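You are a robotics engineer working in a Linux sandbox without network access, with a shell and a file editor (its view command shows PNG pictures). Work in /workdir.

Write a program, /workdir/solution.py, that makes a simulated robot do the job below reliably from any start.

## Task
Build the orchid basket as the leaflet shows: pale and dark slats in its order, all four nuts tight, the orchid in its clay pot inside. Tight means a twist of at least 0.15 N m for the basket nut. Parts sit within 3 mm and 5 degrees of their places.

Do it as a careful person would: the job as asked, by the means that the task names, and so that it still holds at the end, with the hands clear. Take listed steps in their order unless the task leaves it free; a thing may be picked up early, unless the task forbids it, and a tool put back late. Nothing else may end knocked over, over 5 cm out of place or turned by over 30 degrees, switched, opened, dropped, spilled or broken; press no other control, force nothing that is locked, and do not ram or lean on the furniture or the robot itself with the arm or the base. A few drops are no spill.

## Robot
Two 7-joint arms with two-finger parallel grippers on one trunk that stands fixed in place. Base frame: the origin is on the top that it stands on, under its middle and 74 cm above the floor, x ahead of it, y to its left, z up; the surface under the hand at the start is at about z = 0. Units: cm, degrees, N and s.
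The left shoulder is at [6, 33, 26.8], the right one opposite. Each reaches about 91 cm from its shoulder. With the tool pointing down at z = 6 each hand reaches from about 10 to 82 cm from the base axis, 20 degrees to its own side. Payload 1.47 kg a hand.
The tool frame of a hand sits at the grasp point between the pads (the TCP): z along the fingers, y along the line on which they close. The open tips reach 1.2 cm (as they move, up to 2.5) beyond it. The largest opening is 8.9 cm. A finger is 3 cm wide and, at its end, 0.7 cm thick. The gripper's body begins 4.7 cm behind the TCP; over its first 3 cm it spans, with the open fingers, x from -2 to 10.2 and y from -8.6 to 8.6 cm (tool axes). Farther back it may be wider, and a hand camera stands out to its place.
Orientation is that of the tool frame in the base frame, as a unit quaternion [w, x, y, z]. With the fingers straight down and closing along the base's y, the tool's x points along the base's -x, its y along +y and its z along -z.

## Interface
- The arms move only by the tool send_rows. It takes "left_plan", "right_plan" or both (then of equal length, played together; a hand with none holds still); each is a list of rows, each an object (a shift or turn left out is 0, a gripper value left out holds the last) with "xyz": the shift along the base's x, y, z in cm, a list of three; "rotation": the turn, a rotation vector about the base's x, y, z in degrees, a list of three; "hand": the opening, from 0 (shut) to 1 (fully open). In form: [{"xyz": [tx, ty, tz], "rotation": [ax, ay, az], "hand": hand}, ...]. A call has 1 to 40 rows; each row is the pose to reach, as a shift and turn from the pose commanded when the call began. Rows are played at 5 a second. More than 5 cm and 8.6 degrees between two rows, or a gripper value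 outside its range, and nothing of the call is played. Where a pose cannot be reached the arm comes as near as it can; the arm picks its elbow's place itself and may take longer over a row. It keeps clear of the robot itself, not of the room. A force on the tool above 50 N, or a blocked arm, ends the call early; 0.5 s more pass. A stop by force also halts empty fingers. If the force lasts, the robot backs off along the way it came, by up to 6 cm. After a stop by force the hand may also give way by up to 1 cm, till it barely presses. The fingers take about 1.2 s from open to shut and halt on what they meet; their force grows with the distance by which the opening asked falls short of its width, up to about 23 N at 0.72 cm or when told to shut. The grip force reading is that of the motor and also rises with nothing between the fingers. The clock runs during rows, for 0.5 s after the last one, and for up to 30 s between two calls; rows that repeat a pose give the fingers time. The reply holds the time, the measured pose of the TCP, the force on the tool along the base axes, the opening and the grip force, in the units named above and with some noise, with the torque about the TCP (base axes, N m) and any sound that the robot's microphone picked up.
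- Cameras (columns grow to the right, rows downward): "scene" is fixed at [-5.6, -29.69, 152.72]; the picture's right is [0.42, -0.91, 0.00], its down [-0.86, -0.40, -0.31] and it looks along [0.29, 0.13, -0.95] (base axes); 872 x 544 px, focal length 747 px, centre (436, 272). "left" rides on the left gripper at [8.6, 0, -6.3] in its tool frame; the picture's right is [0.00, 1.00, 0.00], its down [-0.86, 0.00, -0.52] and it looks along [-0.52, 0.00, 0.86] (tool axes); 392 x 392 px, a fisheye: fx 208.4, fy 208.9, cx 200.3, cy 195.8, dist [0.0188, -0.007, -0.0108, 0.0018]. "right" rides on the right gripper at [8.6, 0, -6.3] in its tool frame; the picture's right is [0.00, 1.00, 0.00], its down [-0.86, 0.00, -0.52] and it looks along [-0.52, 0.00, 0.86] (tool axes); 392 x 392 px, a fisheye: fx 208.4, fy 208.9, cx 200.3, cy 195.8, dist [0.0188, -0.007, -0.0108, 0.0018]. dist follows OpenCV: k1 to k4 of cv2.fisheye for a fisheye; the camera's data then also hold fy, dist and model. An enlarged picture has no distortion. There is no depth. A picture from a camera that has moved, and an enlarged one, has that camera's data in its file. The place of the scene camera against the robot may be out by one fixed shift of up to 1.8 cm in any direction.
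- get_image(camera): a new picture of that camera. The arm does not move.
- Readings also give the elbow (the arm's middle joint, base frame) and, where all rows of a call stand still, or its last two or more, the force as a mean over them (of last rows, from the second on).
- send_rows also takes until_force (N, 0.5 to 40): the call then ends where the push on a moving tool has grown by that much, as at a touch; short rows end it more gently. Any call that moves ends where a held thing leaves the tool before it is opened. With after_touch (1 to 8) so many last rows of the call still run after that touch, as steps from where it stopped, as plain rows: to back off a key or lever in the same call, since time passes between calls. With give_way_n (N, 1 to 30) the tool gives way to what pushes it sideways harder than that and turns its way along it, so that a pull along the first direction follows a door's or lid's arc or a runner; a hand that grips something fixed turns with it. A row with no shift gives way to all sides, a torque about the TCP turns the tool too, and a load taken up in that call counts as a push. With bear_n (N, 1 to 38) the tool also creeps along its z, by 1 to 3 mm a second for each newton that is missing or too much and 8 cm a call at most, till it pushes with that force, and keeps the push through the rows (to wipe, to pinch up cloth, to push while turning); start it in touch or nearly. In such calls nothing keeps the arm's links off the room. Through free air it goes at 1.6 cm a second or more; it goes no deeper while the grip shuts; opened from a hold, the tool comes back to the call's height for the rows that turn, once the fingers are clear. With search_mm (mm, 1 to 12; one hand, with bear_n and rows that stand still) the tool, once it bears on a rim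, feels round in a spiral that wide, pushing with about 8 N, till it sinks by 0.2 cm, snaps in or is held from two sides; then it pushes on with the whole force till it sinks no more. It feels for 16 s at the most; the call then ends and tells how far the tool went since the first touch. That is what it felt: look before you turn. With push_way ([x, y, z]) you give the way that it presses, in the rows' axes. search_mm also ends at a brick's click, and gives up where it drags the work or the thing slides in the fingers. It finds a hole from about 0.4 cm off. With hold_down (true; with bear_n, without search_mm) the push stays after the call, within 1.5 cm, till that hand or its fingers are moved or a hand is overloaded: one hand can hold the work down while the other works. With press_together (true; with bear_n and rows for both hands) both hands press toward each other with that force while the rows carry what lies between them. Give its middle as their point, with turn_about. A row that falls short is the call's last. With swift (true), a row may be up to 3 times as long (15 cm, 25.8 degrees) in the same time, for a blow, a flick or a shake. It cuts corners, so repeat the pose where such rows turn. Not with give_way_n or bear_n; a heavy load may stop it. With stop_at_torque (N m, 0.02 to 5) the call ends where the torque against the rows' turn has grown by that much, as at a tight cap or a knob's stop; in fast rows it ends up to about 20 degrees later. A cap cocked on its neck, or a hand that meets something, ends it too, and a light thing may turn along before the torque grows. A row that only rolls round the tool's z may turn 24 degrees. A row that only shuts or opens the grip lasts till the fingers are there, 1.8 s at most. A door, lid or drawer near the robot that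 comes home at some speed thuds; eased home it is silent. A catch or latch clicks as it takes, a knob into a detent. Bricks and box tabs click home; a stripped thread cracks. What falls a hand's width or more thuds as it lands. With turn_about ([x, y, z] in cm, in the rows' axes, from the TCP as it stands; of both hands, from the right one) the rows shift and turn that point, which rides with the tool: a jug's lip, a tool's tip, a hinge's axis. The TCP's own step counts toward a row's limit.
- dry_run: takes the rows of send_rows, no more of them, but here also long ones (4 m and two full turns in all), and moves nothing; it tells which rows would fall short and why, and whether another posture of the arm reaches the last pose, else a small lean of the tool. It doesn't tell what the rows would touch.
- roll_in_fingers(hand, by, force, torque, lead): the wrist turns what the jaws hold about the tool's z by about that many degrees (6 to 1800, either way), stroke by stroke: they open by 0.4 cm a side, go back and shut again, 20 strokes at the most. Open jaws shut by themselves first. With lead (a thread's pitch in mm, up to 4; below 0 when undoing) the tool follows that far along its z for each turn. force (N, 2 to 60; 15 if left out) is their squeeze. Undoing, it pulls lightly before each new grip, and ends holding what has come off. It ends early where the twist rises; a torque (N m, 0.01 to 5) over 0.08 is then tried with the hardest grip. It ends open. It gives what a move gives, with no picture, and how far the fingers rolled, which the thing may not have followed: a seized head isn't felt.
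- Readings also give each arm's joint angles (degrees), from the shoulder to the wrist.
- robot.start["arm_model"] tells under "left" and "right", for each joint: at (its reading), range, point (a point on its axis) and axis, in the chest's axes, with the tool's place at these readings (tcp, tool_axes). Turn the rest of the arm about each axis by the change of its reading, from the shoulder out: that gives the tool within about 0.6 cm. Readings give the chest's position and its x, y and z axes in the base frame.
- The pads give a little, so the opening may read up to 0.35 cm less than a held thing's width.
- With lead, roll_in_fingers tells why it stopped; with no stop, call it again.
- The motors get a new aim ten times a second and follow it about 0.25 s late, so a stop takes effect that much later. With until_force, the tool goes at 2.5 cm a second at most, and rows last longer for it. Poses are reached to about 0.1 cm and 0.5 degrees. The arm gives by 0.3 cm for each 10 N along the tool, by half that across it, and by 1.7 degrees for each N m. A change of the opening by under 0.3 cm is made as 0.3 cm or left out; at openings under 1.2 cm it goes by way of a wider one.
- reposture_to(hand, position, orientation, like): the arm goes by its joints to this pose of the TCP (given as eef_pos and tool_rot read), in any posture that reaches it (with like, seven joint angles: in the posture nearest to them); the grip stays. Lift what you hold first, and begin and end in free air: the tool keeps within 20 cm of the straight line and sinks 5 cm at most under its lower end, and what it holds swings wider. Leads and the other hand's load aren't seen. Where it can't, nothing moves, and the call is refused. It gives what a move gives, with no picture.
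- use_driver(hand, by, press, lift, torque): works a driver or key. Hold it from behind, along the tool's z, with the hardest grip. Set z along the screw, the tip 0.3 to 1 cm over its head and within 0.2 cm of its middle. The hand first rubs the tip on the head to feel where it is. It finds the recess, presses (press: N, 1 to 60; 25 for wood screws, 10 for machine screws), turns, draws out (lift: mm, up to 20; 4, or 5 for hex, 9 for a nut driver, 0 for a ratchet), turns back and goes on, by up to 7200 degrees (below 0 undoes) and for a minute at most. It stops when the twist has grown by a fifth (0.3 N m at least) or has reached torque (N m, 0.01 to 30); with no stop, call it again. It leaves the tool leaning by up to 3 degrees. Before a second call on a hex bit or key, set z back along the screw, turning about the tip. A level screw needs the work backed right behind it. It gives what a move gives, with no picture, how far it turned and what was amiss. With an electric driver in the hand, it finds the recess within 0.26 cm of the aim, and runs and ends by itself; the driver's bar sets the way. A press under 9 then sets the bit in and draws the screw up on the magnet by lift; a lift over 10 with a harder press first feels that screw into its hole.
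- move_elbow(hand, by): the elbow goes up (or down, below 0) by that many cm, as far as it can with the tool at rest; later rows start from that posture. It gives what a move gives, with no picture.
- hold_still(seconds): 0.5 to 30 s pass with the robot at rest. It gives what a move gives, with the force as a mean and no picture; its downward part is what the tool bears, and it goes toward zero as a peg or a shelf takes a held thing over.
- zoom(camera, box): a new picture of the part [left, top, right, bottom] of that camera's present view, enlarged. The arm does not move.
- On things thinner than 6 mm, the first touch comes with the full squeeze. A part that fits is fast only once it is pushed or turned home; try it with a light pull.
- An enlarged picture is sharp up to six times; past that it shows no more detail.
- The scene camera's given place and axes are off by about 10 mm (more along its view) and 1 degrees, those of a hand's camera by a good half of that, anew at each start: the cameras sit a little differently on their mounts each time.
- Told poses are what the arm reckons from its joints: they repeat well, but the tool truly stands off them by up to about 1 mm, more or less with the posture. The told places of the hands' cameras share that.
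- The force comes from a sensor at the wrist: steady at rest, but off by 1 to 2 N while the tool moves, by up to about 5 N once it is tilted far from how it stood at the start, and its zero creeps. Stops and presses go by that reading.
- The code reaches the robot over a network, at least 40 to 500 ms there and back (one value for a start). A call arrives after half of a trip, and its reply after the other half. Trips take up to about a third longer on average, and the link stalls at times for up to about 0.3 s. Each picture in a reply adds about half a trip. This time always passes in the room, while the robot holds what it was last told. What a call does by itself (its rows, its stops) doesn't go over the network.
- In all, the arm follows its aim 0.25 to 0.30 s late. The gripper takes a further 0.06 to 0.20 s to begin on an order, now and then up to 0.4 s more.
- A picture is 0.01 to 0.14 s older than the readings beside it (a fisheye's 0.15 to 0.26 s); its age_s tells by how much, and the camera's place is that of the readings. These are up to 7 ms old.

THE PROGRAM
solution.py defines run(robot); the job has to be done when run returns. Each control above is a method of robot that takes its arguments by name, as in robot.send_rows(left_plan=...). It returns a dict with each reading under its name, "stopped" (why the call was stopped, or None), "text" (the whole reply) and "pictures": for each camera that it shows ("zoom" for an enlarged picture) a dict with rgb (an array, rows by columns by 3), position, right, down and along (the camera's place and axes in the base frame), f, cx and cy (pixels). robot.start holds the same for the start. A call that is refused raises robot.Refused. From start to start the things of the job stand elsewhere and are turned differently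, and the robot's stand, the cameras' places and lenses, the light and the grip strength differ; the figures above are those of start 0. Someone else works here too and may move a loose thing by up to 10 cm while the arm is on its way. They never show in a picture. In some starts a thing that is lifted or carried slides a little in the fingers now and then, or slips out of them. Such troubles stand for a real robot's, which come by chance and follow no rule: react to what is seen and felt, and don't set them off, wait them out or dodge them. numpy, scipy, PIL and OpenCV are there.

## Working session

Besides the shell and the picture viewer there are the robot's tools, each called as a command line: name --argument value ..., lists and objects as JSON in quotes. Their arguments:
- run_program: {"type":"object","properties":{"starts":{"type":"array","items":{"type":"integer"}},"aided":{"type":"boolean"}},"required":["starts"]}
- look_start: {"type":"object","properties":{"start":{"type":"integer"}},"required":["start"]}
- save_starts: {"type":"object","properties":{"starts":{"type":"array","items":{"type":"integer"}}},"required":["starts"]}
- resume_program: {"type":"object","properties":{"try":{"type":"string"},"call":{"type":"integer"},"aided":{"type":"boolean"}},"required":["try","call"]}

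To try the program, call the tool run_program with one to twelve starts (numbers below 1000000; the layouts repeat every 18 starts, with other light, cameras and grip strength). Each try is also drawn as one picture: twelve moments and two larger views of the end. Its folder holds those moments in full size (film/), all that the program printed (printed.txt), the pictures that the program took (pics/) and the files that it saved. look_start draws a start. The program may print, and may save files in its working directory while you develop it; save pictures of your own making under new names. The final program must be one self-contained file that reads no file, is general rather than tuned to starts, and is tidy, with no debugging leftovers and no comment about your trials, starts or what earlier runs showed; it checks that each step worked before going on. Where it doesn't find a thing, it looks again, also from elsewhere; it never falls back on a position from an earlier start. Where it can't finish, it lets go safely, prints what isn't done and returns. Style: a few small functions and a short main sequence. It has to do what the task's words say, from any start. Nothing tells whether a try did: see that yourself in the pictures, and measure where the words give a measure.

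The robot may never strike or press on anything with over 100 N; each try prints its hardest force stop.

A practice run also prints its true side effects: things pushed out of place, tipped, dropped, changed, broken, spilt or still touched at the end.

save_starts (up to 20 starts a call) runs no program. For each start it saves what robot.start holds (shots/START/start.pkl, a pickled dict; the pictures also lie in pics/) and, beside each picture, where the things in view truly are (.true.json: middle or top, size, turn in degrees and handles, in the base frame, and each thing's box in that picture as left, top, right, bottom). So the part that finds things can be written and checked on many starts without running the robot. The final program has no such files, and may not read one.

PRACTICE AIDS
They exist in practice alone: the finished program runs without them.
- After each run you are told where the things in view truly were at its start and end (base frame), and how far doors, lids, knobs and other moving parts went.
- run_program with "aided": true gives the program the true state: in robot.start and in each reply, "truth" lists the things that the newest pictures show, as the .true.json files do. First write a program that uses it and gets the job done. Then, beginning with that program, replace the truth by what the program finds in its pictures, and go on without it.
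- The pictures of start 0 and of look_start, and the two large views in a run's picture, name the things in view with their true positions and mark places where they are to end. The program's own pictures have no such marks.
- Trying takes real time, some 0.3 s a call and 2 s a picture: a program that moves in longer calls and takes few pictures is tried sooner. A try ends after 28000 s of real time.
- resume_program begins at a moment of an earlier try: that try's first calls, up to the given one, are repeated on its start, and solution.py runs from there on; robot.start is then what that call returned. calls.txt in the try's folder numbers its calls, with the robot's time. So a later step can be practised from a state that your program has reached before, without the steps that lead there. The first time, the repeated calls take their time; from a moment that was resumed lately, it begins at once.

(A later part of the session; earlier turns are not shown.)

View /workdir/v/m0.png

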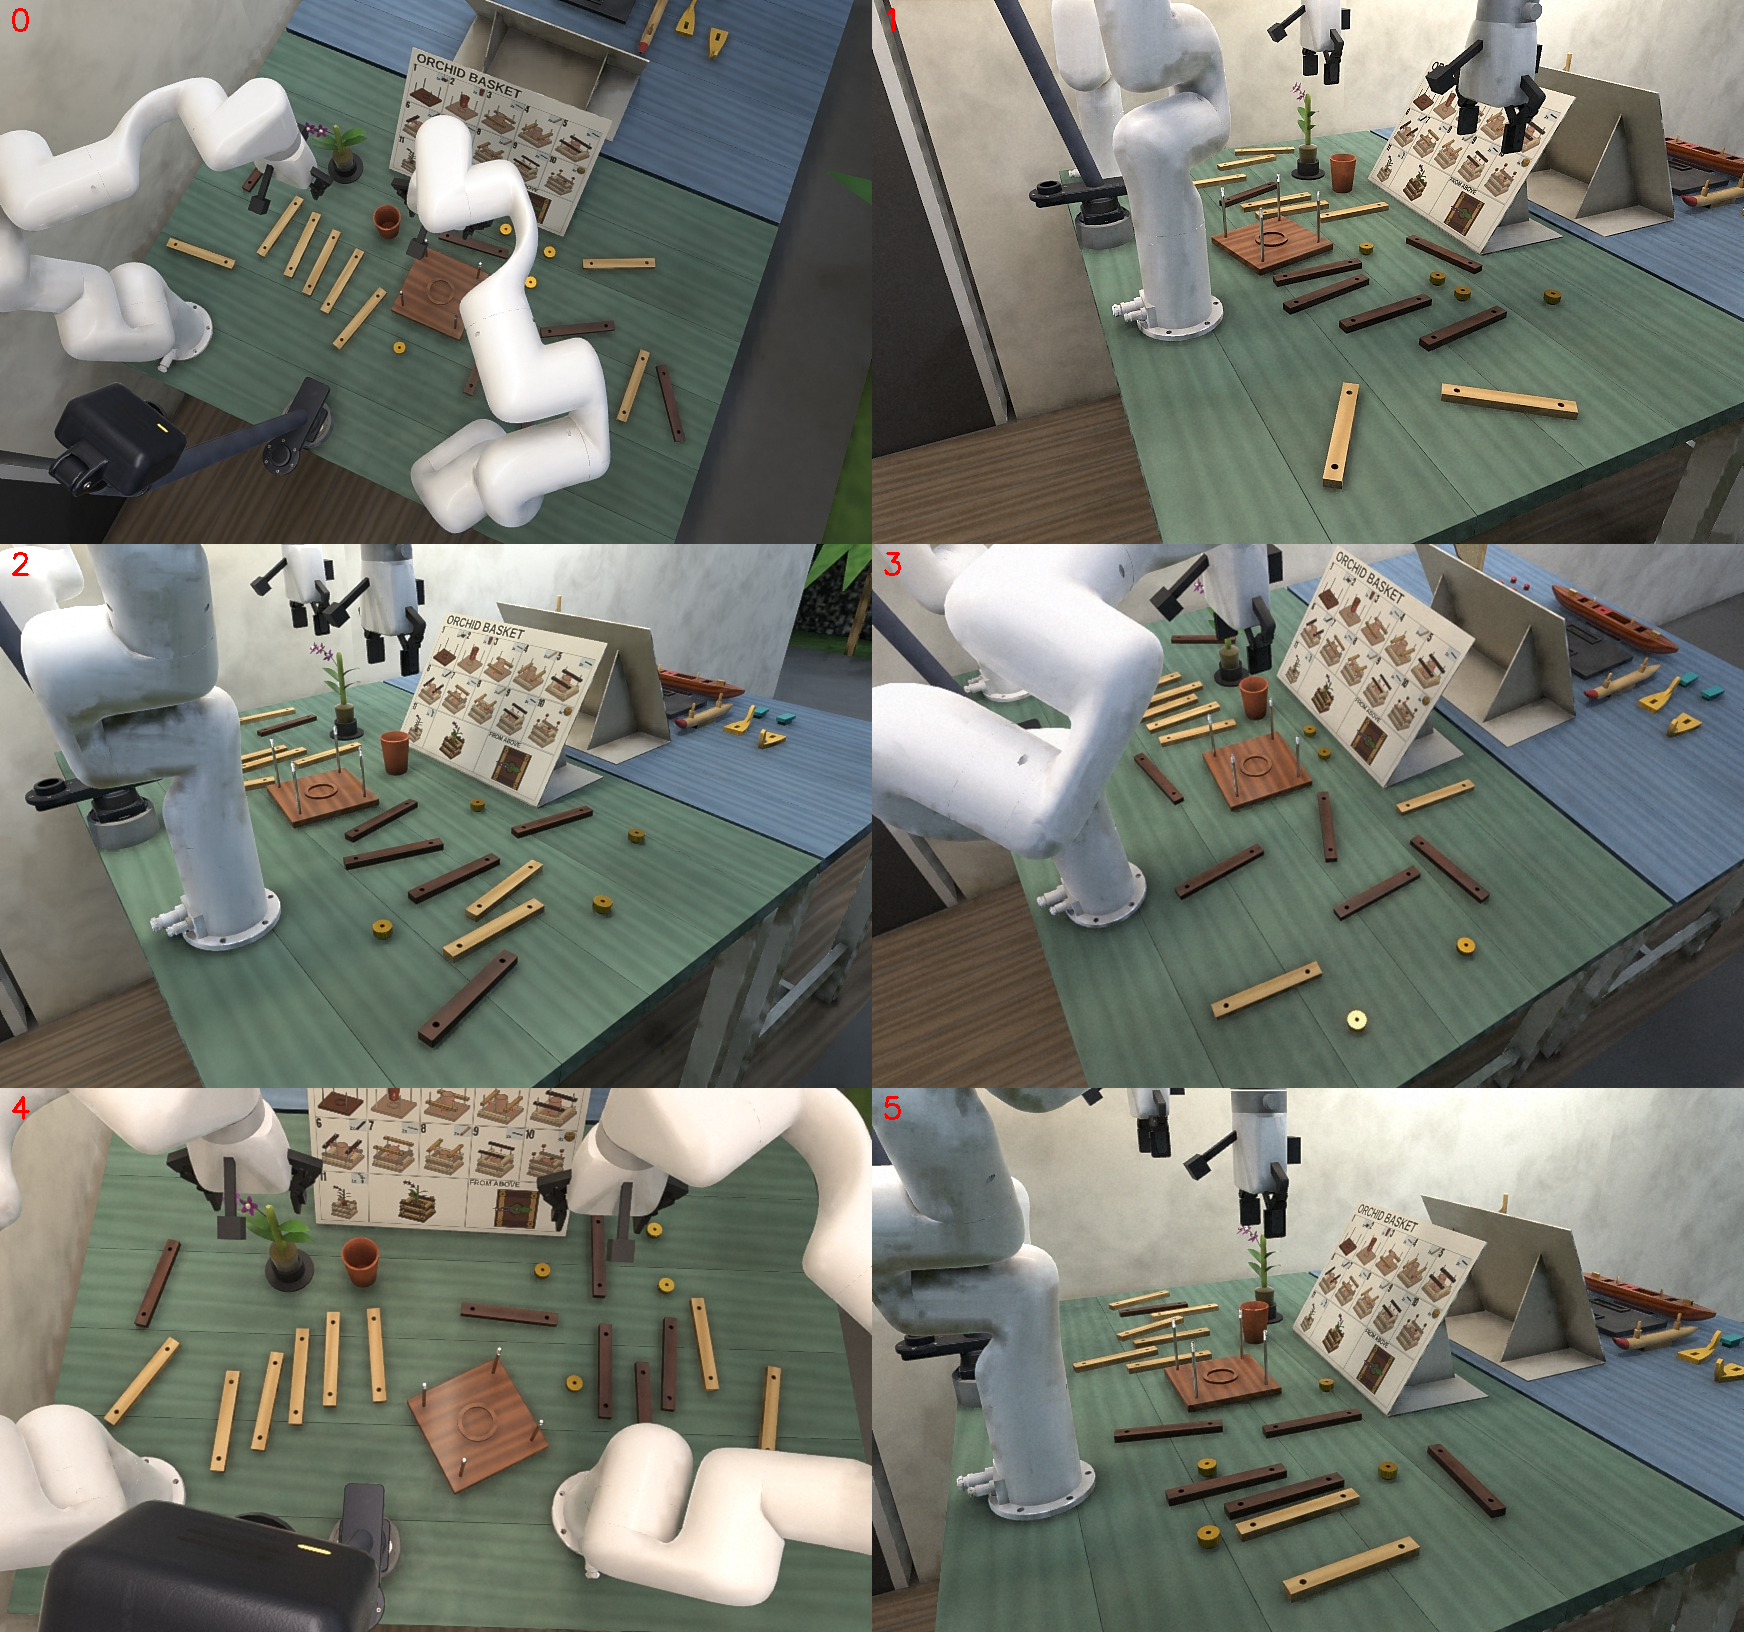

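View /workdir/v/m1.png

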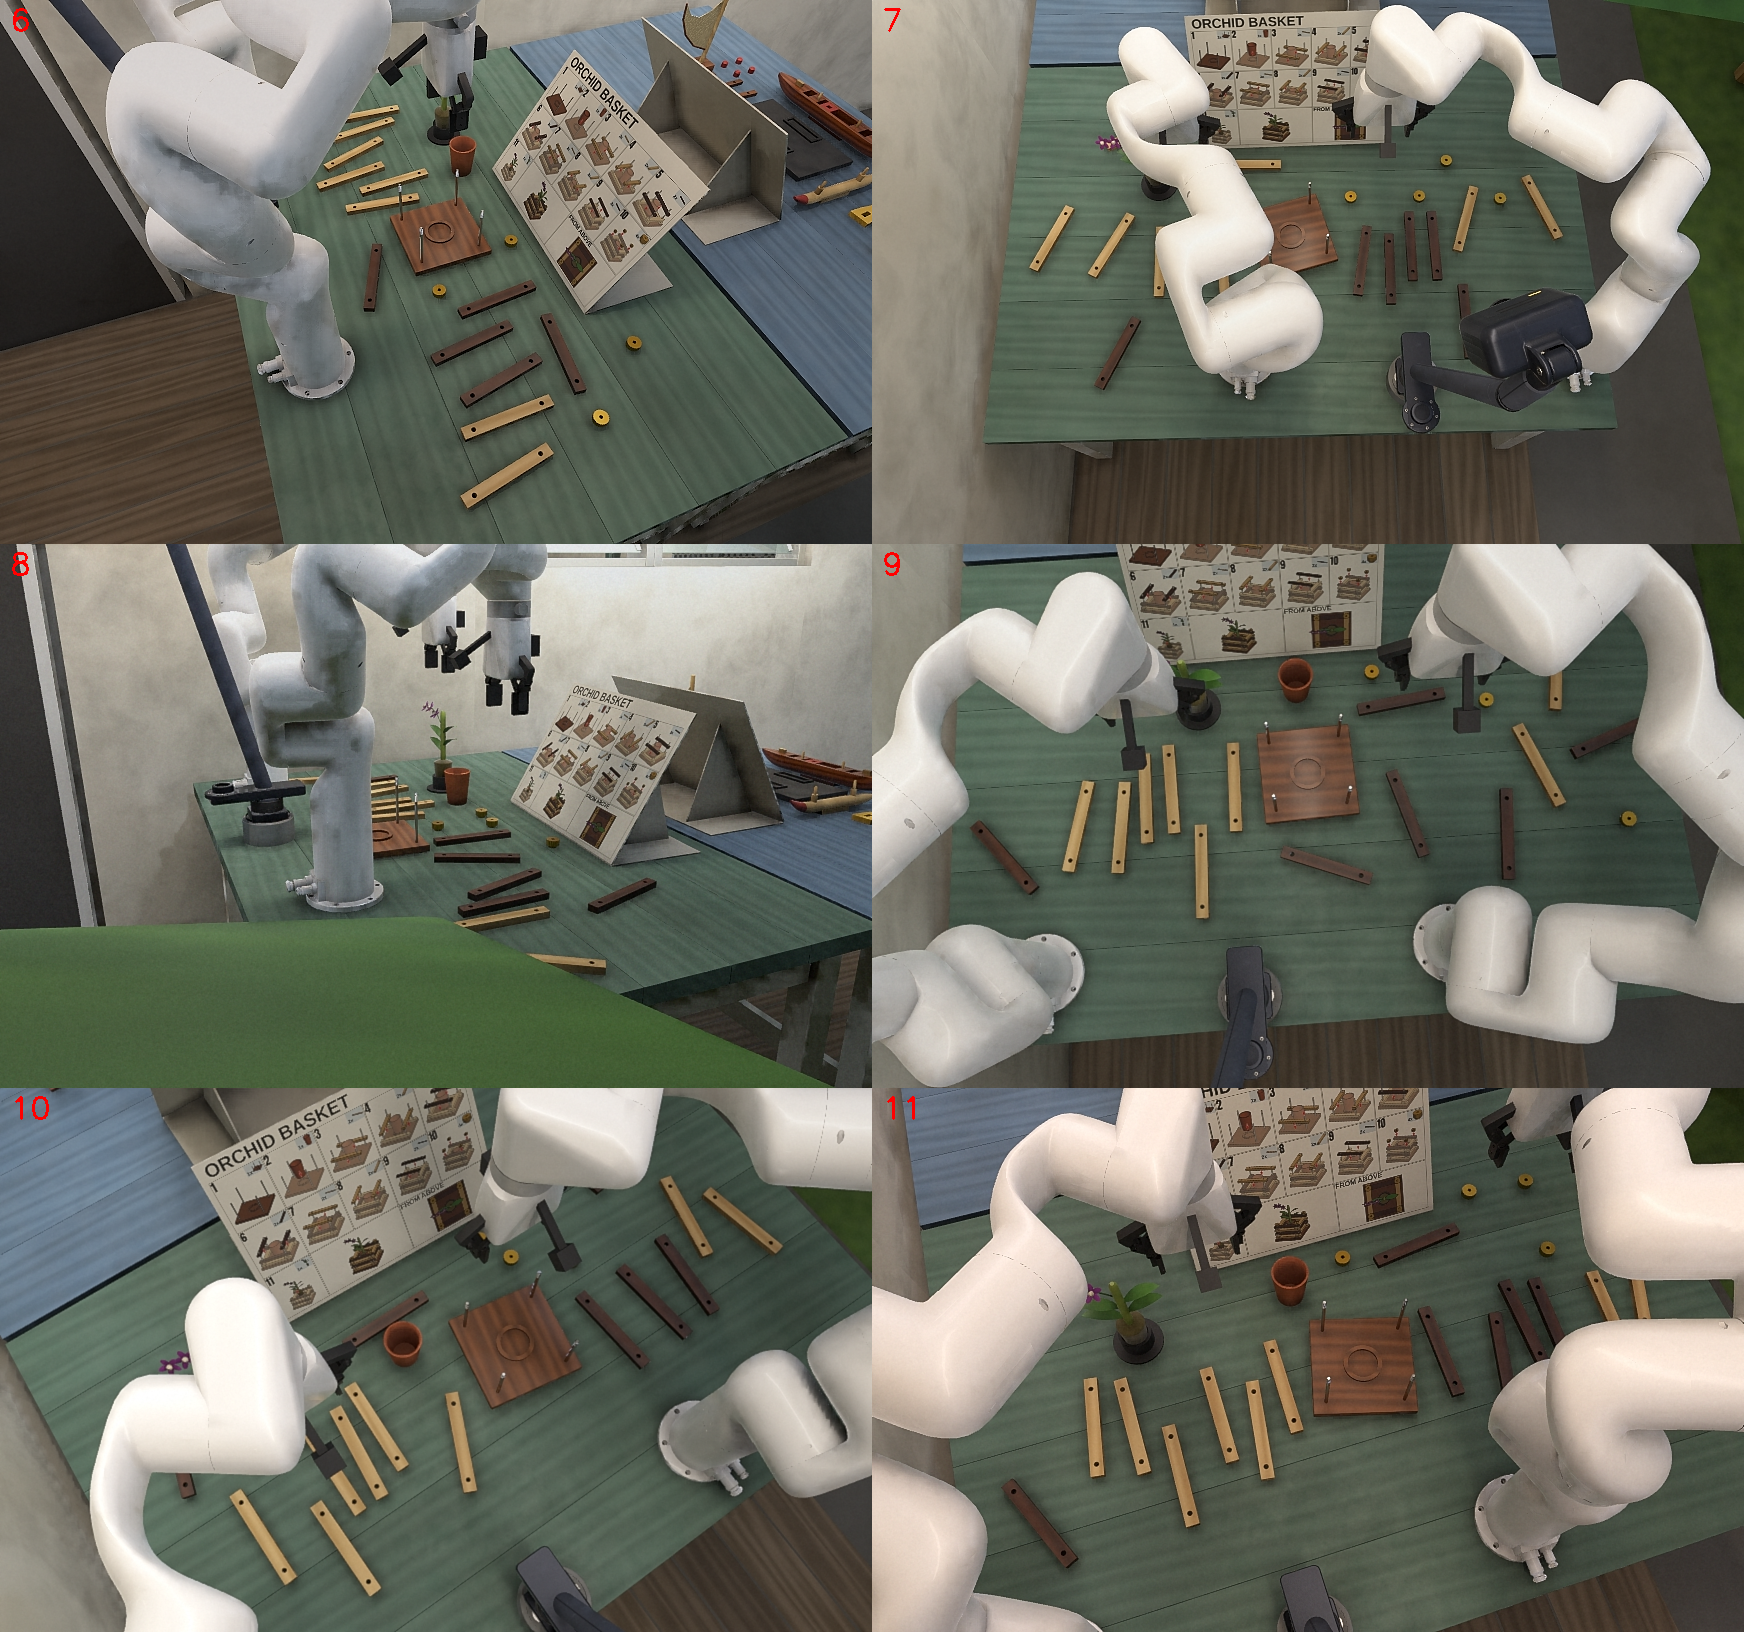

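View /workdir/v/m2.png

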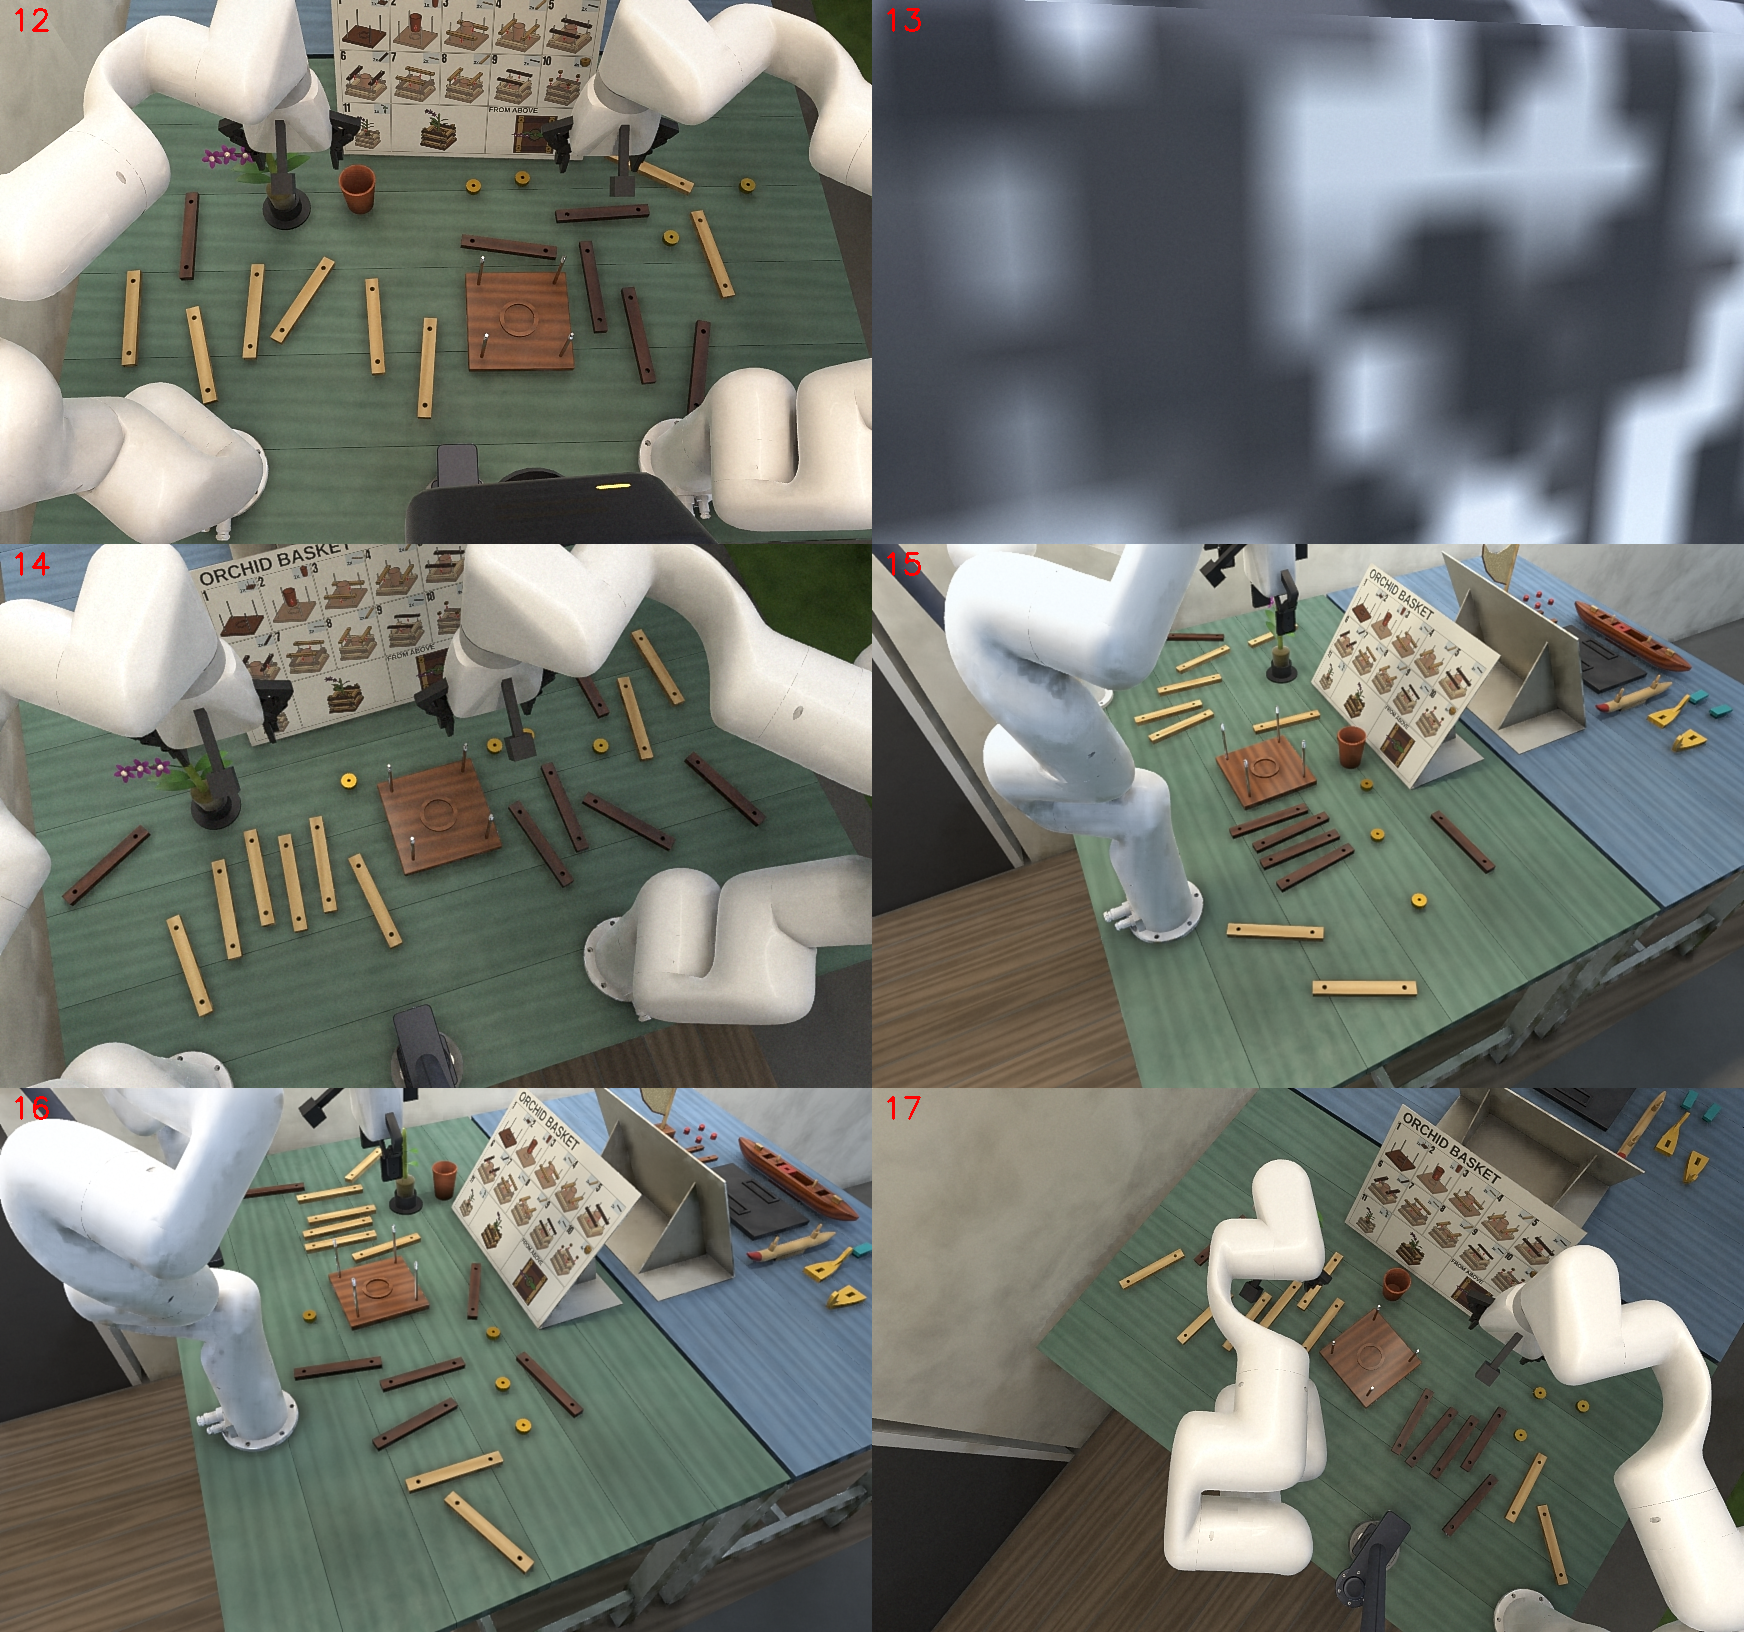

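```bash
cd /workdir; cat > tr.py <<'E'
import json,numpy as np
def truth(i):
    out=[]
    for c in ('scene','left','right'):
        for t in json.load(open(f'shots/{i}/pics/000_{c}.true.json'))['things']:
            if not any(o['name']==t['name'] and o['centre']==t['centre'] for o in out): out.append(t)
    return out
if __name__=='__main__':
  for i in range(18):
    T=truth(i)
    print('---',i, {n:sum(t['name']==n for t in T) for n in set(t['name'] for t in T)})
    for t in T:
        if 'slat' not in t['name']: print('  ',{k:v for k,v in t.items() if k not in('box','tilt')})
    s=np.array([t['centre'][:2] for t in T if 'slat' in t['name']]); print('   slats',s.min(0),s.max(0))
E
python3 tr.py | sed "s/'//g"
cat > solution.py <<'E'
def run(robot):
    r=robot.zoom(camera='scene',box=[395,40,620,240]); print(r['text']); print({k:(v if k!='rgb' else v.shape) for k,v in r['pictures']['zoom'].items()})
    r=robot.send_rows(right_plan=[{"xyz":[0,0,0]}]); print(r['text'], r['pictures'].keys())
    r=robot.zoom(camera='right',box=[110,200,300,350]); print(r['text']); print({k:(v if k!='rgb' else v.shape) for k,v in r['pictures']['zoom'].items()})
    r=robot.zoom(camera='right',box=[130,60,270,200]); print({k:(v if k!='rgb' else v.shape) for k,v in r['pictures']['zoom'].items()})
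    r=robot.zoom(camera='right',box=[150,130,215,195]); print({k:(v if k!='rgb' else v.shape) for k,v in r['pictures']['zoom'].items()})
    r=robot.zoom(camera='right',box=[0,0,392,392]); print({k:(v if k!='rgb' else v.shape) for k,v in r['pictures']['zoom'].items()})
    r=robot.get_image(camera='right'); print(r['text']);print(r.get('truth'))
    print([m for m in dir(robot) if not m.startswith('_')])
E
```

```text
--- 0 {dark basket slat: 5, orchid: 1, pale basket slat: 8, clay pot: 1, basket floor: 1}
   {name: basket floor, centre: [36.0, -13.0, 5.7], size: [16.0, 16.0, 11.4], yaw: -90.0, foot_top_z: [0.0, 11.4]}
   {name: clay pot, centre: [44.6, 3.3, 3.8], size: [5.8, 5.8, 7.5], yaw: -12.0, foot_top_z: [0.0, 7.5]}
   {name: orchid, centre: [53.6, 20.1, 10.5], size: [15.0, 4.5, 20.0], yaw: -62.0, foot_top_z: [0.5, 20.5]}
   slats [ 21.8 -65.4] [58.  37.9]
--- 1 {dark basket slat: 5, orchid: 1, pale basket slat: 8, clay pot: 1, basket floor: 1}
   {name: basket floor, centre: [26.9, -17.0, 5.7], size: [16.0, 16.0, 11.4], yaw: 14.0, foot_top_z: [0.0, 11.4]}
   {name: clay pot, centre: [51.9, 3.7, 3.8], size: [5.8, 5.8, 7.5], yaw: 79.0, foot_top_z: [0.0, 7.5]}
   {name: orchid, centre: [49.2, 17.7, 10.5], size: [15.0, 4.5, 20.0], yaw: -92.0, foot_top_z: [0.5, 20.5]}
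   slats [ 16.7 -68.5] [53.1 35.9]
--- 2 {dark basket slat: 5, orchid: 1, pale basket slat: 8, clay pot: 1, basket floor: 1}
   {name: basket floor, centre: [31.3, -9.7, 5.7], size: [16.0, 16.0, 11.4], yaw: 83.0, foot_top_z: [0.0, 11.4]}
   {name: clay pot, centre: [49.0, -7.9, 3.8], size: [5.8, 5.8, 7.5], yaw: -107.0, foot_top_z: [0.0, 7.5]}
   {name: orchid, centre: [50.9, 18.0, 10.5], size: [15.0, 4.5, 20.0], yaw: -74.0, foot_top_z: [0.5, 20.5]}
   slats [ 19.7 -63.1] [57.6 39.5]
--- 3 {dark basket slat: 5, orchid: 1, pale basket slat: 8, clay pot: 1, basket floor: 1}
   {name: basket floor, centre: [39.3, -20.0, 5.7], size: [16.0, 16.0, 11.4], yaw: 85.0, foot_top_z: [0.0, 11.4]}
   {name: clay pot, centre: [47.6, -3.9, 3.8], size: [5.8, 5.8, 7.5], yaw: -96.0, foot_top_z: [0.0, 7.5]}
   {name: orchid, centre: [48.9, 12.8, 10.5], size: [15.0, 4.5, 20.0], yaw: -73.0, foot_top_z: [0.5, 20.5]}
   slats [ 20.1 -60.7] [63.9 24.6]
--- 4 {dark basket slat: 5, orchid: 1, pale basket slat: 8, clay pot: 1, basket floor: 1}
   {name: basket floor, centre: [19.0, -15.7, 5.7], size: [16.0, 16.0, 11.4], yaw: 119.0, foot_top_z: [0.0, 11.4]}
   {name: clay pot, centre: [43.8, 3.1, 3.8], size: [5.8, 5.8, 7.5], yaw: 56.0, foot_top_z: [0.0, 7.5]}
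   {name: orchid, centre: [44.9, 16.7, 10.5], size: [15.0, 4.5, 20.0], yaw: -109.0, foot_top_z: [0.5, 20.5]}
   slats [ 18.3 -60.8] [49.  35.6]
--- 5 {dark basket slat: 5, orchid: 1, pale basket slat: 8, clay pot: 1, basket floor: 1}
   {name: basket floor, centre: [36.0, -13.0, 5.7], size: [16.0, 16.0, 11.4], yaw: -90.0, foot_top_z: [0.0, 11.4]}
   {name: clay pot, centre: [48.9, 4.6, 3.8], size: [5.8, 5.8, 7.5], yaw: -85.0, foot_top_z: [0.0, 7.5]}
   {name: orchid, centre: [55.4, 17.7, 10.5], size: [15.0, 4.5, 20.0], yaw: -75.0, foot_top_z: [0.5, 20.5]}
   slats [ 21.5 -62.5] [55.7 39.6]
--- 6 {dark basket slat: 5, orchid: 1, pale basket slat: 8, clay pot: 1, basket floor: 1}
   {name: basket floor, centre: [36.0, -13.0, 5.7], size: [16.0, 16.0, 11.4], yaw: -90.0, foot_top_z: [0.0, 11.4]}
   {name: clay pot, centre: [48.1, 4.3, 3.8], size: [5.8, 5.8, 7.5], yaw: -51.0, foot_top_z: [0.0, 7.5]}
   {name: orchid, centre: [49.0, 19.2, 10.5], size: [15.0, 4.5, 20.0], yaw: -89.0, foot_top_z: [0.5, 20.5]}
   slats [ 20.4 -61.2] [46. 31.]
--- 7 {dark basket slat: 5, orchid: 1, pale basket slat: 8, clay pot: 1, basket floor: 1}
   {name: basket floor, centre: [31.5, 23.4, 5.7], size: [16.0, 16.0, 11.4], yaw: 106.0, foot_top_z: [0.0, 11.4]}
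   {name: clay pot, centre: [30.1, 44.0, 3.8], size: [5.8, 5.8, 7.5], yaw: 173.0, foot_top_z: [0.0, 7.5]}
   {name: orchid, centre: [45.0, 53.5, 10.5], size: [15.0, 4.5, 20.0], yaw: -90.0, foot_top_z: [0.5, 20.5]}
   slats [ 12.3 -30.9] [57.4 74.1]
--- 8 {dark basket slat: 5, orchid: 1, pale basket slat: 8, clay pot: 1, basket floor: 1}
   {name: basket floor, centre: [18.5, -11.9, 5.7], size: [16.0, 16.0, 11.4], yaw: -92.0, foot_top_z: [0.0, 11.4]}
   {name: clay pot, centre: [43.8, 6.7, 3.8], size: [5.8, 5.8, 7.5], yaw: -90.0, foot_top_z: [0.0, 7.5]}
   {name: orchid, centre: [45.1, 19.9, 10.5], size: [15.0, 4.5, 20.0], yaw: -81.0, foot_top_z: [0.5, 20.5]}
   slats [ 19.7 -65.5] [46.8 36.4]
--- 9 {dark basket slat: 5, orchid: 1, pale basket slat: 8, clay pot: 1, basket floor: 1}
   {name: basket floor, centre: [36.2, -11.7, 5.7], size: [16.0, 16.0, 11.4], yaw: -88.0, foot_top_z: [0.0, 11.4]}
   {name: clay pot, centre: [51.7, -10.8, 3.8], size: [5.8, 5.8, 7.5], yaw: -36.0, foot_top_z: [0.0, 7.5]}
   {name: orchid, centre: [50.2, 8.0, 10.5], size: [15.0, 4.5, 20.0], yaw: -107.0, foot_top_z: [0.5, 20.5]}
   slats [ 20.2 -65.2] [52.4 27.4]
--- 10 {dark basket slat: 5, orchid: 1, pale basket slat: 8, clay pot: 1, basket floor: 1}
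   {name: basket floor, centre: [34.6, -18.6, 5.7], size: [16.0, 16.0, 11.4], yaw: 171.0, foot_top_z: [0.0, 11.4]}
   {name: clay pot, centre: [43.4, -3.2, 3.8], size: [5.8, 5.8, 7.5], yaw: -171.0, foot_top_z: [0.0, 7.5]}
   {name: orchid, centre: [53.5, 20.0, 10.5], size: [15.0, 4.5, 20.0], yaw: -97.0, foot_top_z: [0.5, 20.5]}
   slats [ 23.2 -63.6] [56.6 29.8]
--- 11 {dark basket slat: 5, orchid: 1, pale basket slat: 8, clay pot: 1, basket floor: 1}
   {name: basket floor, centre: [35.1, -19.2, 5.7], size: [16.0, 16.0, 11.4], yaw: 75.0, foot_top_z: [0.0, 11.4]}
   {name: clay pot, centre: [50.8, -12.2, 3.8], size: [5.8, 5.8, 7.5], yaw: -29.0, foot_top_z: [0.0, 7.5]}
   {name: orchid, centre: [50.1, 14.8, 10.5], size: [15.0, 4.5, 20.0], yaw: -95.0, foot_top_z: [0.5, 20.5]}
   slats [ 26.7 -67.4] [53.3 22.7]
--- 12 {dark basket slat: 5, orchid: 1, pale basket slat: 8, clay pot: 1, basket floor: 1}
   {name: basket floor, centre: [28.2, -10.7, 5.7], size: [16.0, 16.0, 11.4], yaw: -90.0, foot_top_z: [0.0, 11.4]}
   {name: clay pot, centre: [50.1, 14.2, 3.8], size: [5.8, 5.8, 7.5], yaw: 69.0, foot_top_z: [0.0, 7.5]}
   {name: orchid, centre: [48.8, 28.0, 10.5], size: [15.0, 4.5, 20.0], yaw: -75.0, foot_top_z: [0.5, 20.5]}
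   slats [ 19.9 -43.2] [55.3 49.3]
--- 13 {dark basket slat: 5, orchid: 1, pale basket slat: 8, clay pot: 1, basket floor: 1}
   {name: basket floor, centre: [25.9, -10.7, 5.7], size: [16.0, 16.0, 11.4], yaw: 176.0, foot_top_z: [0.0, 11.4]}
   {name: clay pot, centre: [44.4, -3.6, 3.8], size: [5.8, 5.8, 7.5], yaw: -13.0, foot_top_z: [0.0, 7.5]}
   {name: orchid, centre: [55.2, 22.5, 10.5], size: [15.0, 4.5, 20.0], yaw: -66.0, foot_top_z: [0.5, 20.5]}
   slats [ 23.5 -60. ] [47.4 38.4]
--- 14 {dark basket slat: 5, orchid: 1, pale basket slat: 8, clay pot: 1, basket floor: 1}
   {name: basket floor, centre: [36.0, -13.0, 5.7], size: [16.0, 16.0, 11.4], yaw: -90.0, foot_top_z: [0.0, 11.4]}
   {name: clay pot, centre: [64.4, 21.1, 3.8], size: [5.8, 5.8, 7.5], yaw: -161.0, foot_top_z: [0.0, 7.5]}
   {name: orchid, centre: [48.3, 22.2, 10.5], size: [15.0, 4.5, 20.0], yaw: -89.0, foot_top_z: [0.5, 20.5]}
   slats [ 24.3 -59.2] [53.1 29.3]
--- 15 {dark basket slat: 5, orchid: 1, pale basket slat: 8, clay pot: 1, basket floor: 1}
   {name: basket floor, centre: [34.2, -10.0, 5.7], size: [16.0, 16.0, 11.4], yaw: -89.0, foot_top_z: [0.0, 11.4]}
   {name: clay pot, centre: [51.8, -14.8, 3.8], size: [5.8, 5.8, 7.5], yaw: -106.0, foot_top_z: [0.0, 7.5]}
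   {name: orchid, centre: [52.0, 22.8, 10.5], size: [15.0, 4.5, 20.0], yaw: -80.0, foot_top_z: [0.5, 20.5]}
   slats [ 20.8 -60.1] [59.5 38.4]
--- 16 {dark basket slat: 5, orchid: 1, pale basket slat: 8, clay pot: 1, basket floor: 1}
   {name: basket floor, centre: [34.0, -11.4, 5.7], size: [16.0, 16.0, 11.4], yaw: 1.0, foot_top_z: [0.0, 11.4]}
   {name: clay pot, centre: [59.7, 15.5, 3.8], size: [5.8, 5.8, 7.5], yaw: 107.0, foot_top_z: [0.0, 7.5]}
   {name: orchid, centre: [49.6, 16.8, 10.5], size: [15.0, 4.5, 20.0], yaw: -81.0, foot_top_z: [0.5, 20.5]}
   slats [ 21.2 -65.2] [54.5 34.2]
--- 17 {dark basket slat: 5, orchid: 1, pale basket slat: 8, clay pot: 1, basket floor: 1}
   {name: basket floor, centre: [31.9, 22.9, 5.7], size: [16.0, 16.0, 11.4], yaw: 165.0, foot_top_z: [0.0, 11.4]}
   {name: clay pot, centre: [47.5, 27.6, 3.8], size: [5.8, 5.8, 7.5], yaw: -88.0, foot_top_z: [0.0, 7.5]}
   {name: orchid, centre: [46.6, 53.5, 10.5], size: [15.0, 4.5, 20.0], yaw: -98.0, foot_top_z: [0.5, 20.5]}
   slats [ 17.8 -29.5] [39.8 74.6]
```

run_program --starts '[0]' --aided true

```text
start 0: the program ran to its end; ended at 2 s after 7 calls; force stops 0; side effects: none; picture: runs/003_start0/film.png
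truly, at the start (base frame, cm): basket floor middle [36.0, -13.0, 5.7], turned -90.0 degrees; clay pot middle [44.6, 3.3, 3.8], turned -12.0 degrees; orchid middle [53.6, 20.1, 10.5], turned -62.0 degrees; pale basket slat middle [23.9, 0.2, 0.6], turned -13.0 degrees; pale basket slat middle [29.7, 7.2, 0.6], turned -3.0 degrees; pale basket slat middle [31.7, 13.2, 0.6], turned -178.0 degrees; pale basket slat middle [22.6, 37.9, 0.6], turned -85.0 degrees; dark basket slat middle [26.3, -26.7, 0.6], turned 2.0 degrees; dark basket slat middle [49.1, -15.1, 0.6], turned 96.0 degrees; dark basket slat middle [21.8, -37.8, 0.6], turned 30.0 degrees; dark basket slat middle [34.0, -65.4, 0.6], turned -147.0 degrees; pale basket slat middle [33.6, 18.9, 0.6], turned 3.0 degrees; pale basket slat middle [35.4, 25.3, 0.6], turned -6.0 degrees; pale basket slat middle [58.0, -45.5, 0.6], turned -65.0 degrees; pale basket slat middle [34.2, -57.3, 0.6], turned 1.0 degrees; dark basket slat middle [40.7, -42.6, 0.6], turned -60.0 degrees
truly, at the end (base frame, cm): basket floor middle [36.0, -13.0, 5.7], turned -90.0 degrees; clay pot middle [44.6, 3.3, 3.8], turned -12.0 degrees; orchid middle [53.6, 20.1, 10.5], turned -62.0 degrees; pale basket slat middle [23.9, 0.2, 0.6], turned -13.0 degrees; pale basket slat middle [29.7, 7.2, 0.6], turned -3.0 degrees; pale basket slat middle [31.7, 13.2, 0.6], turned -178.0 degrees; pale basket slat middle [22.6, 37.9, 0.6], turned -85.0 degrees; dark basket slat middle [26.3, -26.7, 0.6], turned 2.0 degrees; dark basket slat middle [49.1, -15.1, 0.6], turned 96.0 degrees; dark basket slat middle [21.8, -37.8, 0.6], turned 30.0 degrees; dark basket slat middle [34.0, -65.4, 0.6], turned -147.0 degrees; pale basket slat middle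 [33.6, 18.9, 0.6], turned 3.0 degrees; pale basket slat middle [35.4, 25.3, 0.6], turned -6.0 degrees; pale basket slat middle [58.0, -45.5, 0.6], turned -65.0 degrees; pale basket slat middle [34.2, -57.3, 0.6], turned 1.0 degrees; dark basket slat middle [40.7, -42.6, 0.6], turned -60.0 degrees
.2, 'cy': 396.2, 'age_s': 0.236, 'rgb': (392, 392, 3)}
{'position': array([ 28.53, -12.12,  45.37]), 'right': array([-4.e-04,  1.e+00, -9.e-04]), 'down': array([0.8551, 0.0009, 0.5184]), 'along': array([ 5.184e-01, -5.000e-04, -8.551e-01]), 'f': 91.4, 'cx': 195.8, 'cy': 195.8, 'age_s': 0.214, 'rgb': (392, 392, 3)}
taken
[{'name': 'basket floor', 'centre': [36.0, -13.0, 5.7], 'size': [16.0, 16.0, 11.4], 'yaw': -90.0, 'tilt': 0, 'foot_top_z': [0.0, 11.4]}, {'name': 'clay pot', 'centre': [44.6, 3.3, 3.8], 'size': [5.8, 5.8, 7.5], 'yaw': -12.0, 'tilt': 0, 'foot_top_z': [0.0, 7.5]}, {'name': 'orchid', 'centre': [53.6, 20.1, 10.5], 'size': [15.0, 4.5, 20.0], 'yaw': -62.0, 'tilt': 0, 'foot_top_z': [0.5, 20.5]}, {'name': 'pale basket slat', 'centre': [23.9, 0.2, 0.6], 'size': [15.6, 2.0, 1.2], 'yaw': -13.0, 'tilt': 0, 'foot_top_z': [0.0, 1.2]}, {'name': 'pale basket slat', 'centre': [29.7, 7.2, 0.6], 'size': [15.6, 2.0, 1.2], 'yaw': -3.0, 'tilt': 0, 'foot_top_z': [0.0, 1.2]}, {'name': 'pale basket slat', 'centre': [31.7, 13.2, 0.6], 'size': [15.6, 2.0, 1.2], 'yaw': -178.0, 'tilt': 0, 'foot_top_z': [0.0, 1.2]}, {'name': 'pale basket slat', 'centre': [22.6, 37.9, 0.6], 'size': [15.6, 2.0, 1.2], 'yaw': -85.0, 'tilt': 0, 'foot_top_z': [0.0, 1.2]}, {'name': 'dark basket slat', 'centre': [26.3, -26.7, 0.6], 'size': [15.6, 2.0, 1.2], 'yaw': 2.0, 'tilt': 0, 'foot_top_z': [0.0, 1.2]}, {'name': 'dark basket slat', 'centre': [49.1, -15.1, 0.6], 'size': [15.6, 2.0, 1.2], 'yaw': 96.0, 'tilt': 0, 'foot_top_z':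 [0.0, 1.2]}, {'name': 'dark basket slat', 'centre': [21.8, -37.8, 0.6], 'size': [15.6, 2.0, 1.2], 'yaw': 30.0, 'tilt': 0, 'foot_top_z': [0.0, 1.2]}, {'name': 'dark basket slat', 'centre': [34.0, -65.4, 0.6], 'size': [15.6, 2.0, 1.2], 'yaw': -147.0, 'tilt': 0, 'foot_top_z': [0.0, 1.2]}, {'name': 'pale basket slat', 'centre': [33.6, 18.9, 0.6], 'size': [15.6, 2.0, 1.2], 'yaw': 3.0, 'tilt': 0, 'foot_top_z': [0.0, 1.2]}, {'name': 'pale basket slat', 'centre': [35.4, 25.3, 0.6], 'size': [15.6, 2.0, 1.2], 'yaw': -6.0, 'tilt': 0, 'foot_top_z': [0.0, 1.2]}, {'name': 'pale basket slat', 'centre': [58.0, -45.5, 0.6], 'size': [15.6, 2.0, 1.2], 'yaw': -65.0, 'tilt': 0, 'foot_top_z': [0.0, 1.2]}, {'name': 'pale basket slat', 'centre': [34.2, -57.3, 0.6], 'size': [15.6, 2.0, 1.2], 'yaw': 1.0, 'tilt': 0, 'foot_top_z': [0.0, 1.2]}, {'name': 'dark basket slat', 'centre': [40.7, -42.6, 0.6], 'size': [15.6, 2.0, 1.2], 'yaw': -60.0, 'tilt': 0, 'foot_top_z': [0.0, 1.2]}]
['Refused', 'start']
```

```bash
cd /workdir; ls -R runs/003_start0; cat runs/003_start0/printed.txt | cut -c1-400; cat runs/003_start0/calls.txt; python3 -c "
import cv2,glob,numpy as np
f=sorted(glob.glob('runs/003_start0/pics/*.png')); print(f)
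"
```

```text
runs/003_start0:
calls.txt
film
film.png
pics
printed.txt
solution.py

runs/003_start0/film:
00_0s.png
01_0s.png
02_0s.png
03_0s.png
04_0s.png
05_0s.png
06_2s.png
07_2s.png
08_2s.png
09_2s.png
10_2s.png
11_2s.png

runs/003_start0/pics:
000_left.json
000_left.png
000_right.json
000_right.png
000_scene.json
000_scene.png
001_zoom.json
001_zoom.png
003_zoom.json
003_zoom.png
004_zoom.json
004_zoom.png
005_zoom.json
005_zoom.png
006_zoom.json
006_zoom.png
007_right.json
007_right.png
2.72 times; it has an f, cx and cy of its own
{'position': array([ -5.6 , -29.69, 152.72]), 'right': array([ 0.4237, -0.9058,  0.    ]), 'down': array([-0.8597, -0.4021, -0.3148]), 'along': array([ 0.2852,  0.1334, -0.9491]), 'f': 2032.7, 'cx': 241.5, 'cy': 631.0, 'age_s': 0.08, 'rgb': (544, 872, 3)}
t: 1.1
left_eef_pos: [35.74, 16.03, 31.81]
left_tool_rot: [0.0, 0.0, 1.0, 0.0]
left_force: [0.0, 0.1, 0.0]
left_mean force: [0.01, 0.0, 0.0]
left_wrist_torque: [-0.02, 0.0, 0.0]
left_grip_width: 8.87
left_grasp_force: 0.1
left_joint angles: [45.7, -27.4, -12.6, 127.4, -5.8, 79.5, -144.4]
left_elbow: [0.6, 40.19, 55.18]
right_eef_pos: [37.21, -12.14, 39.03]
right_tool_rot: [0.001, 0.0, 1.0, 0.0]
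right_force: [0.1, 0.1, 0.0]
right_mean force: [0.0, -0.01, 0.0]
right_wrist_torque: [-0.01, 0.02, 0.0]
right_grip_width: 8.87
right_grasp_force: 0.1
right_joint angles: [58.3, -20.0, -19.2, 109.0, -6.5, 89.9, -139.8]
right_elbow: [4.68, -38.5, 55.98]
right joints allow a turn about the tool's z of: [330.0, -40.0]
chest position: [-0.01, -0.01, 26.81]
chest axes: [[1.0, 0.0, 0.0], [0.0, 1.0, 0.0], [0.0, 0.0, 1.0]] dict_keys([])
1.53 times; it has an f, cx and cy of its own
{'position': array([ 28.52, -12.12,  45.37]), 'right': array([-4.e-04,  1.e+00, -9.e-04]), 'down': array([0.8551, 0.0009, 0.5184]), 'along': array([ 5.184e-01, -5.000e-04, -8.551e-01]), 'f': 319.5, 'cx': 184.0, 'cy': 32.3, 'age_s': 0.221, 'rgb': (392, 392, 3)}
{'position': array([ 28.52, -12.12,  45.37]), 'right': array([-4.e-04,  1.e+00, -9.e-04]), 'down': array([0.8552, 0.0009, 0.5184]), 'along': array([ 5.184e-01, -5.000e-04, -8.551e-01]), 'f': 480.0, 'cx': 196.7, 'cy': 380.6, 'age_s': 0.242, 'rgb': (392, 392, 3)}
{'position': array([ 28.52, -12.12,  45.37]), 'right': array([-4.e-04,  1.e+00, -9.e-04]), 'down': array([0.8551, 0.0009, 0.5184]), 'along': array([ 5.184e-01, -5.000e-04, -8.551e-01]), 'f': 1195.4, 'cx': 304.2, 'cy': 396.2, 'age_s': 0.236, 'rgb': (392, 392, 3)}
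{'position': array([ 28.53, -12.12,  45.37]), 'right': array([-4.e-04,  1.e+00, -9.e-04]), 'down': array([0.8551, 0.0009, 0.5184]), 'along': array([ 5.184e-01, -5.000e-04, -8.551e-01]), 'f': 91.4, 'cx': 195.8, 'cy': 195.8, 'age_s': 0.214, 'rgb': (392, 392, 3)}
taken
[{'name': 'basket floor', 'centre': [36.0, -13.0, 5.7], 'size': [16.0, 16.0, 11.4], 'yaw': -90.0, 'tilt': 0, 'foot_top_z': [0.0, 11.4]}, {'name': 'clay pot', 'centre': [44.6, 3.3, 3.8], 'size': [5.8, 5.8, 7.5], 'yaw': -12.0, 'tilt': 0, 'foot_top_z': [0.0, 7.5]}, {'name': 'orchid', 'centre': [53.6, 20.1, 10.5], 'size': [15.0, 4.5, 20.0], 'yaw': -62.0, 'tilt': 0, 'foot_top_z': [0.5, 20.5]}, {'name':
['Refused', 'start']
1 0.1 s zoom
2 1.1 s send_rows
3 1.3 s zoom
4 1.5 s zoom
5 1.8 s zoom
6 2.0 s zoom
7 2.2 s get_image
['runs/003_start0/pics/000_left.png', 'runs/003_start0/pics/000_right.png', 'runs/003_start0/pics/000_scene.png', 'runs/003_start0/pics/001_zoom.png', 'runs/003_start0/pics/003_zoom.png', 'runs/003_start0/pics/004_zoom.png', 'runs/003_start0/pics/005_zoom.png', 'runs/003_start0/pics/006_zoom.png', 'runs/003_start0/pics/007_right.png']
```

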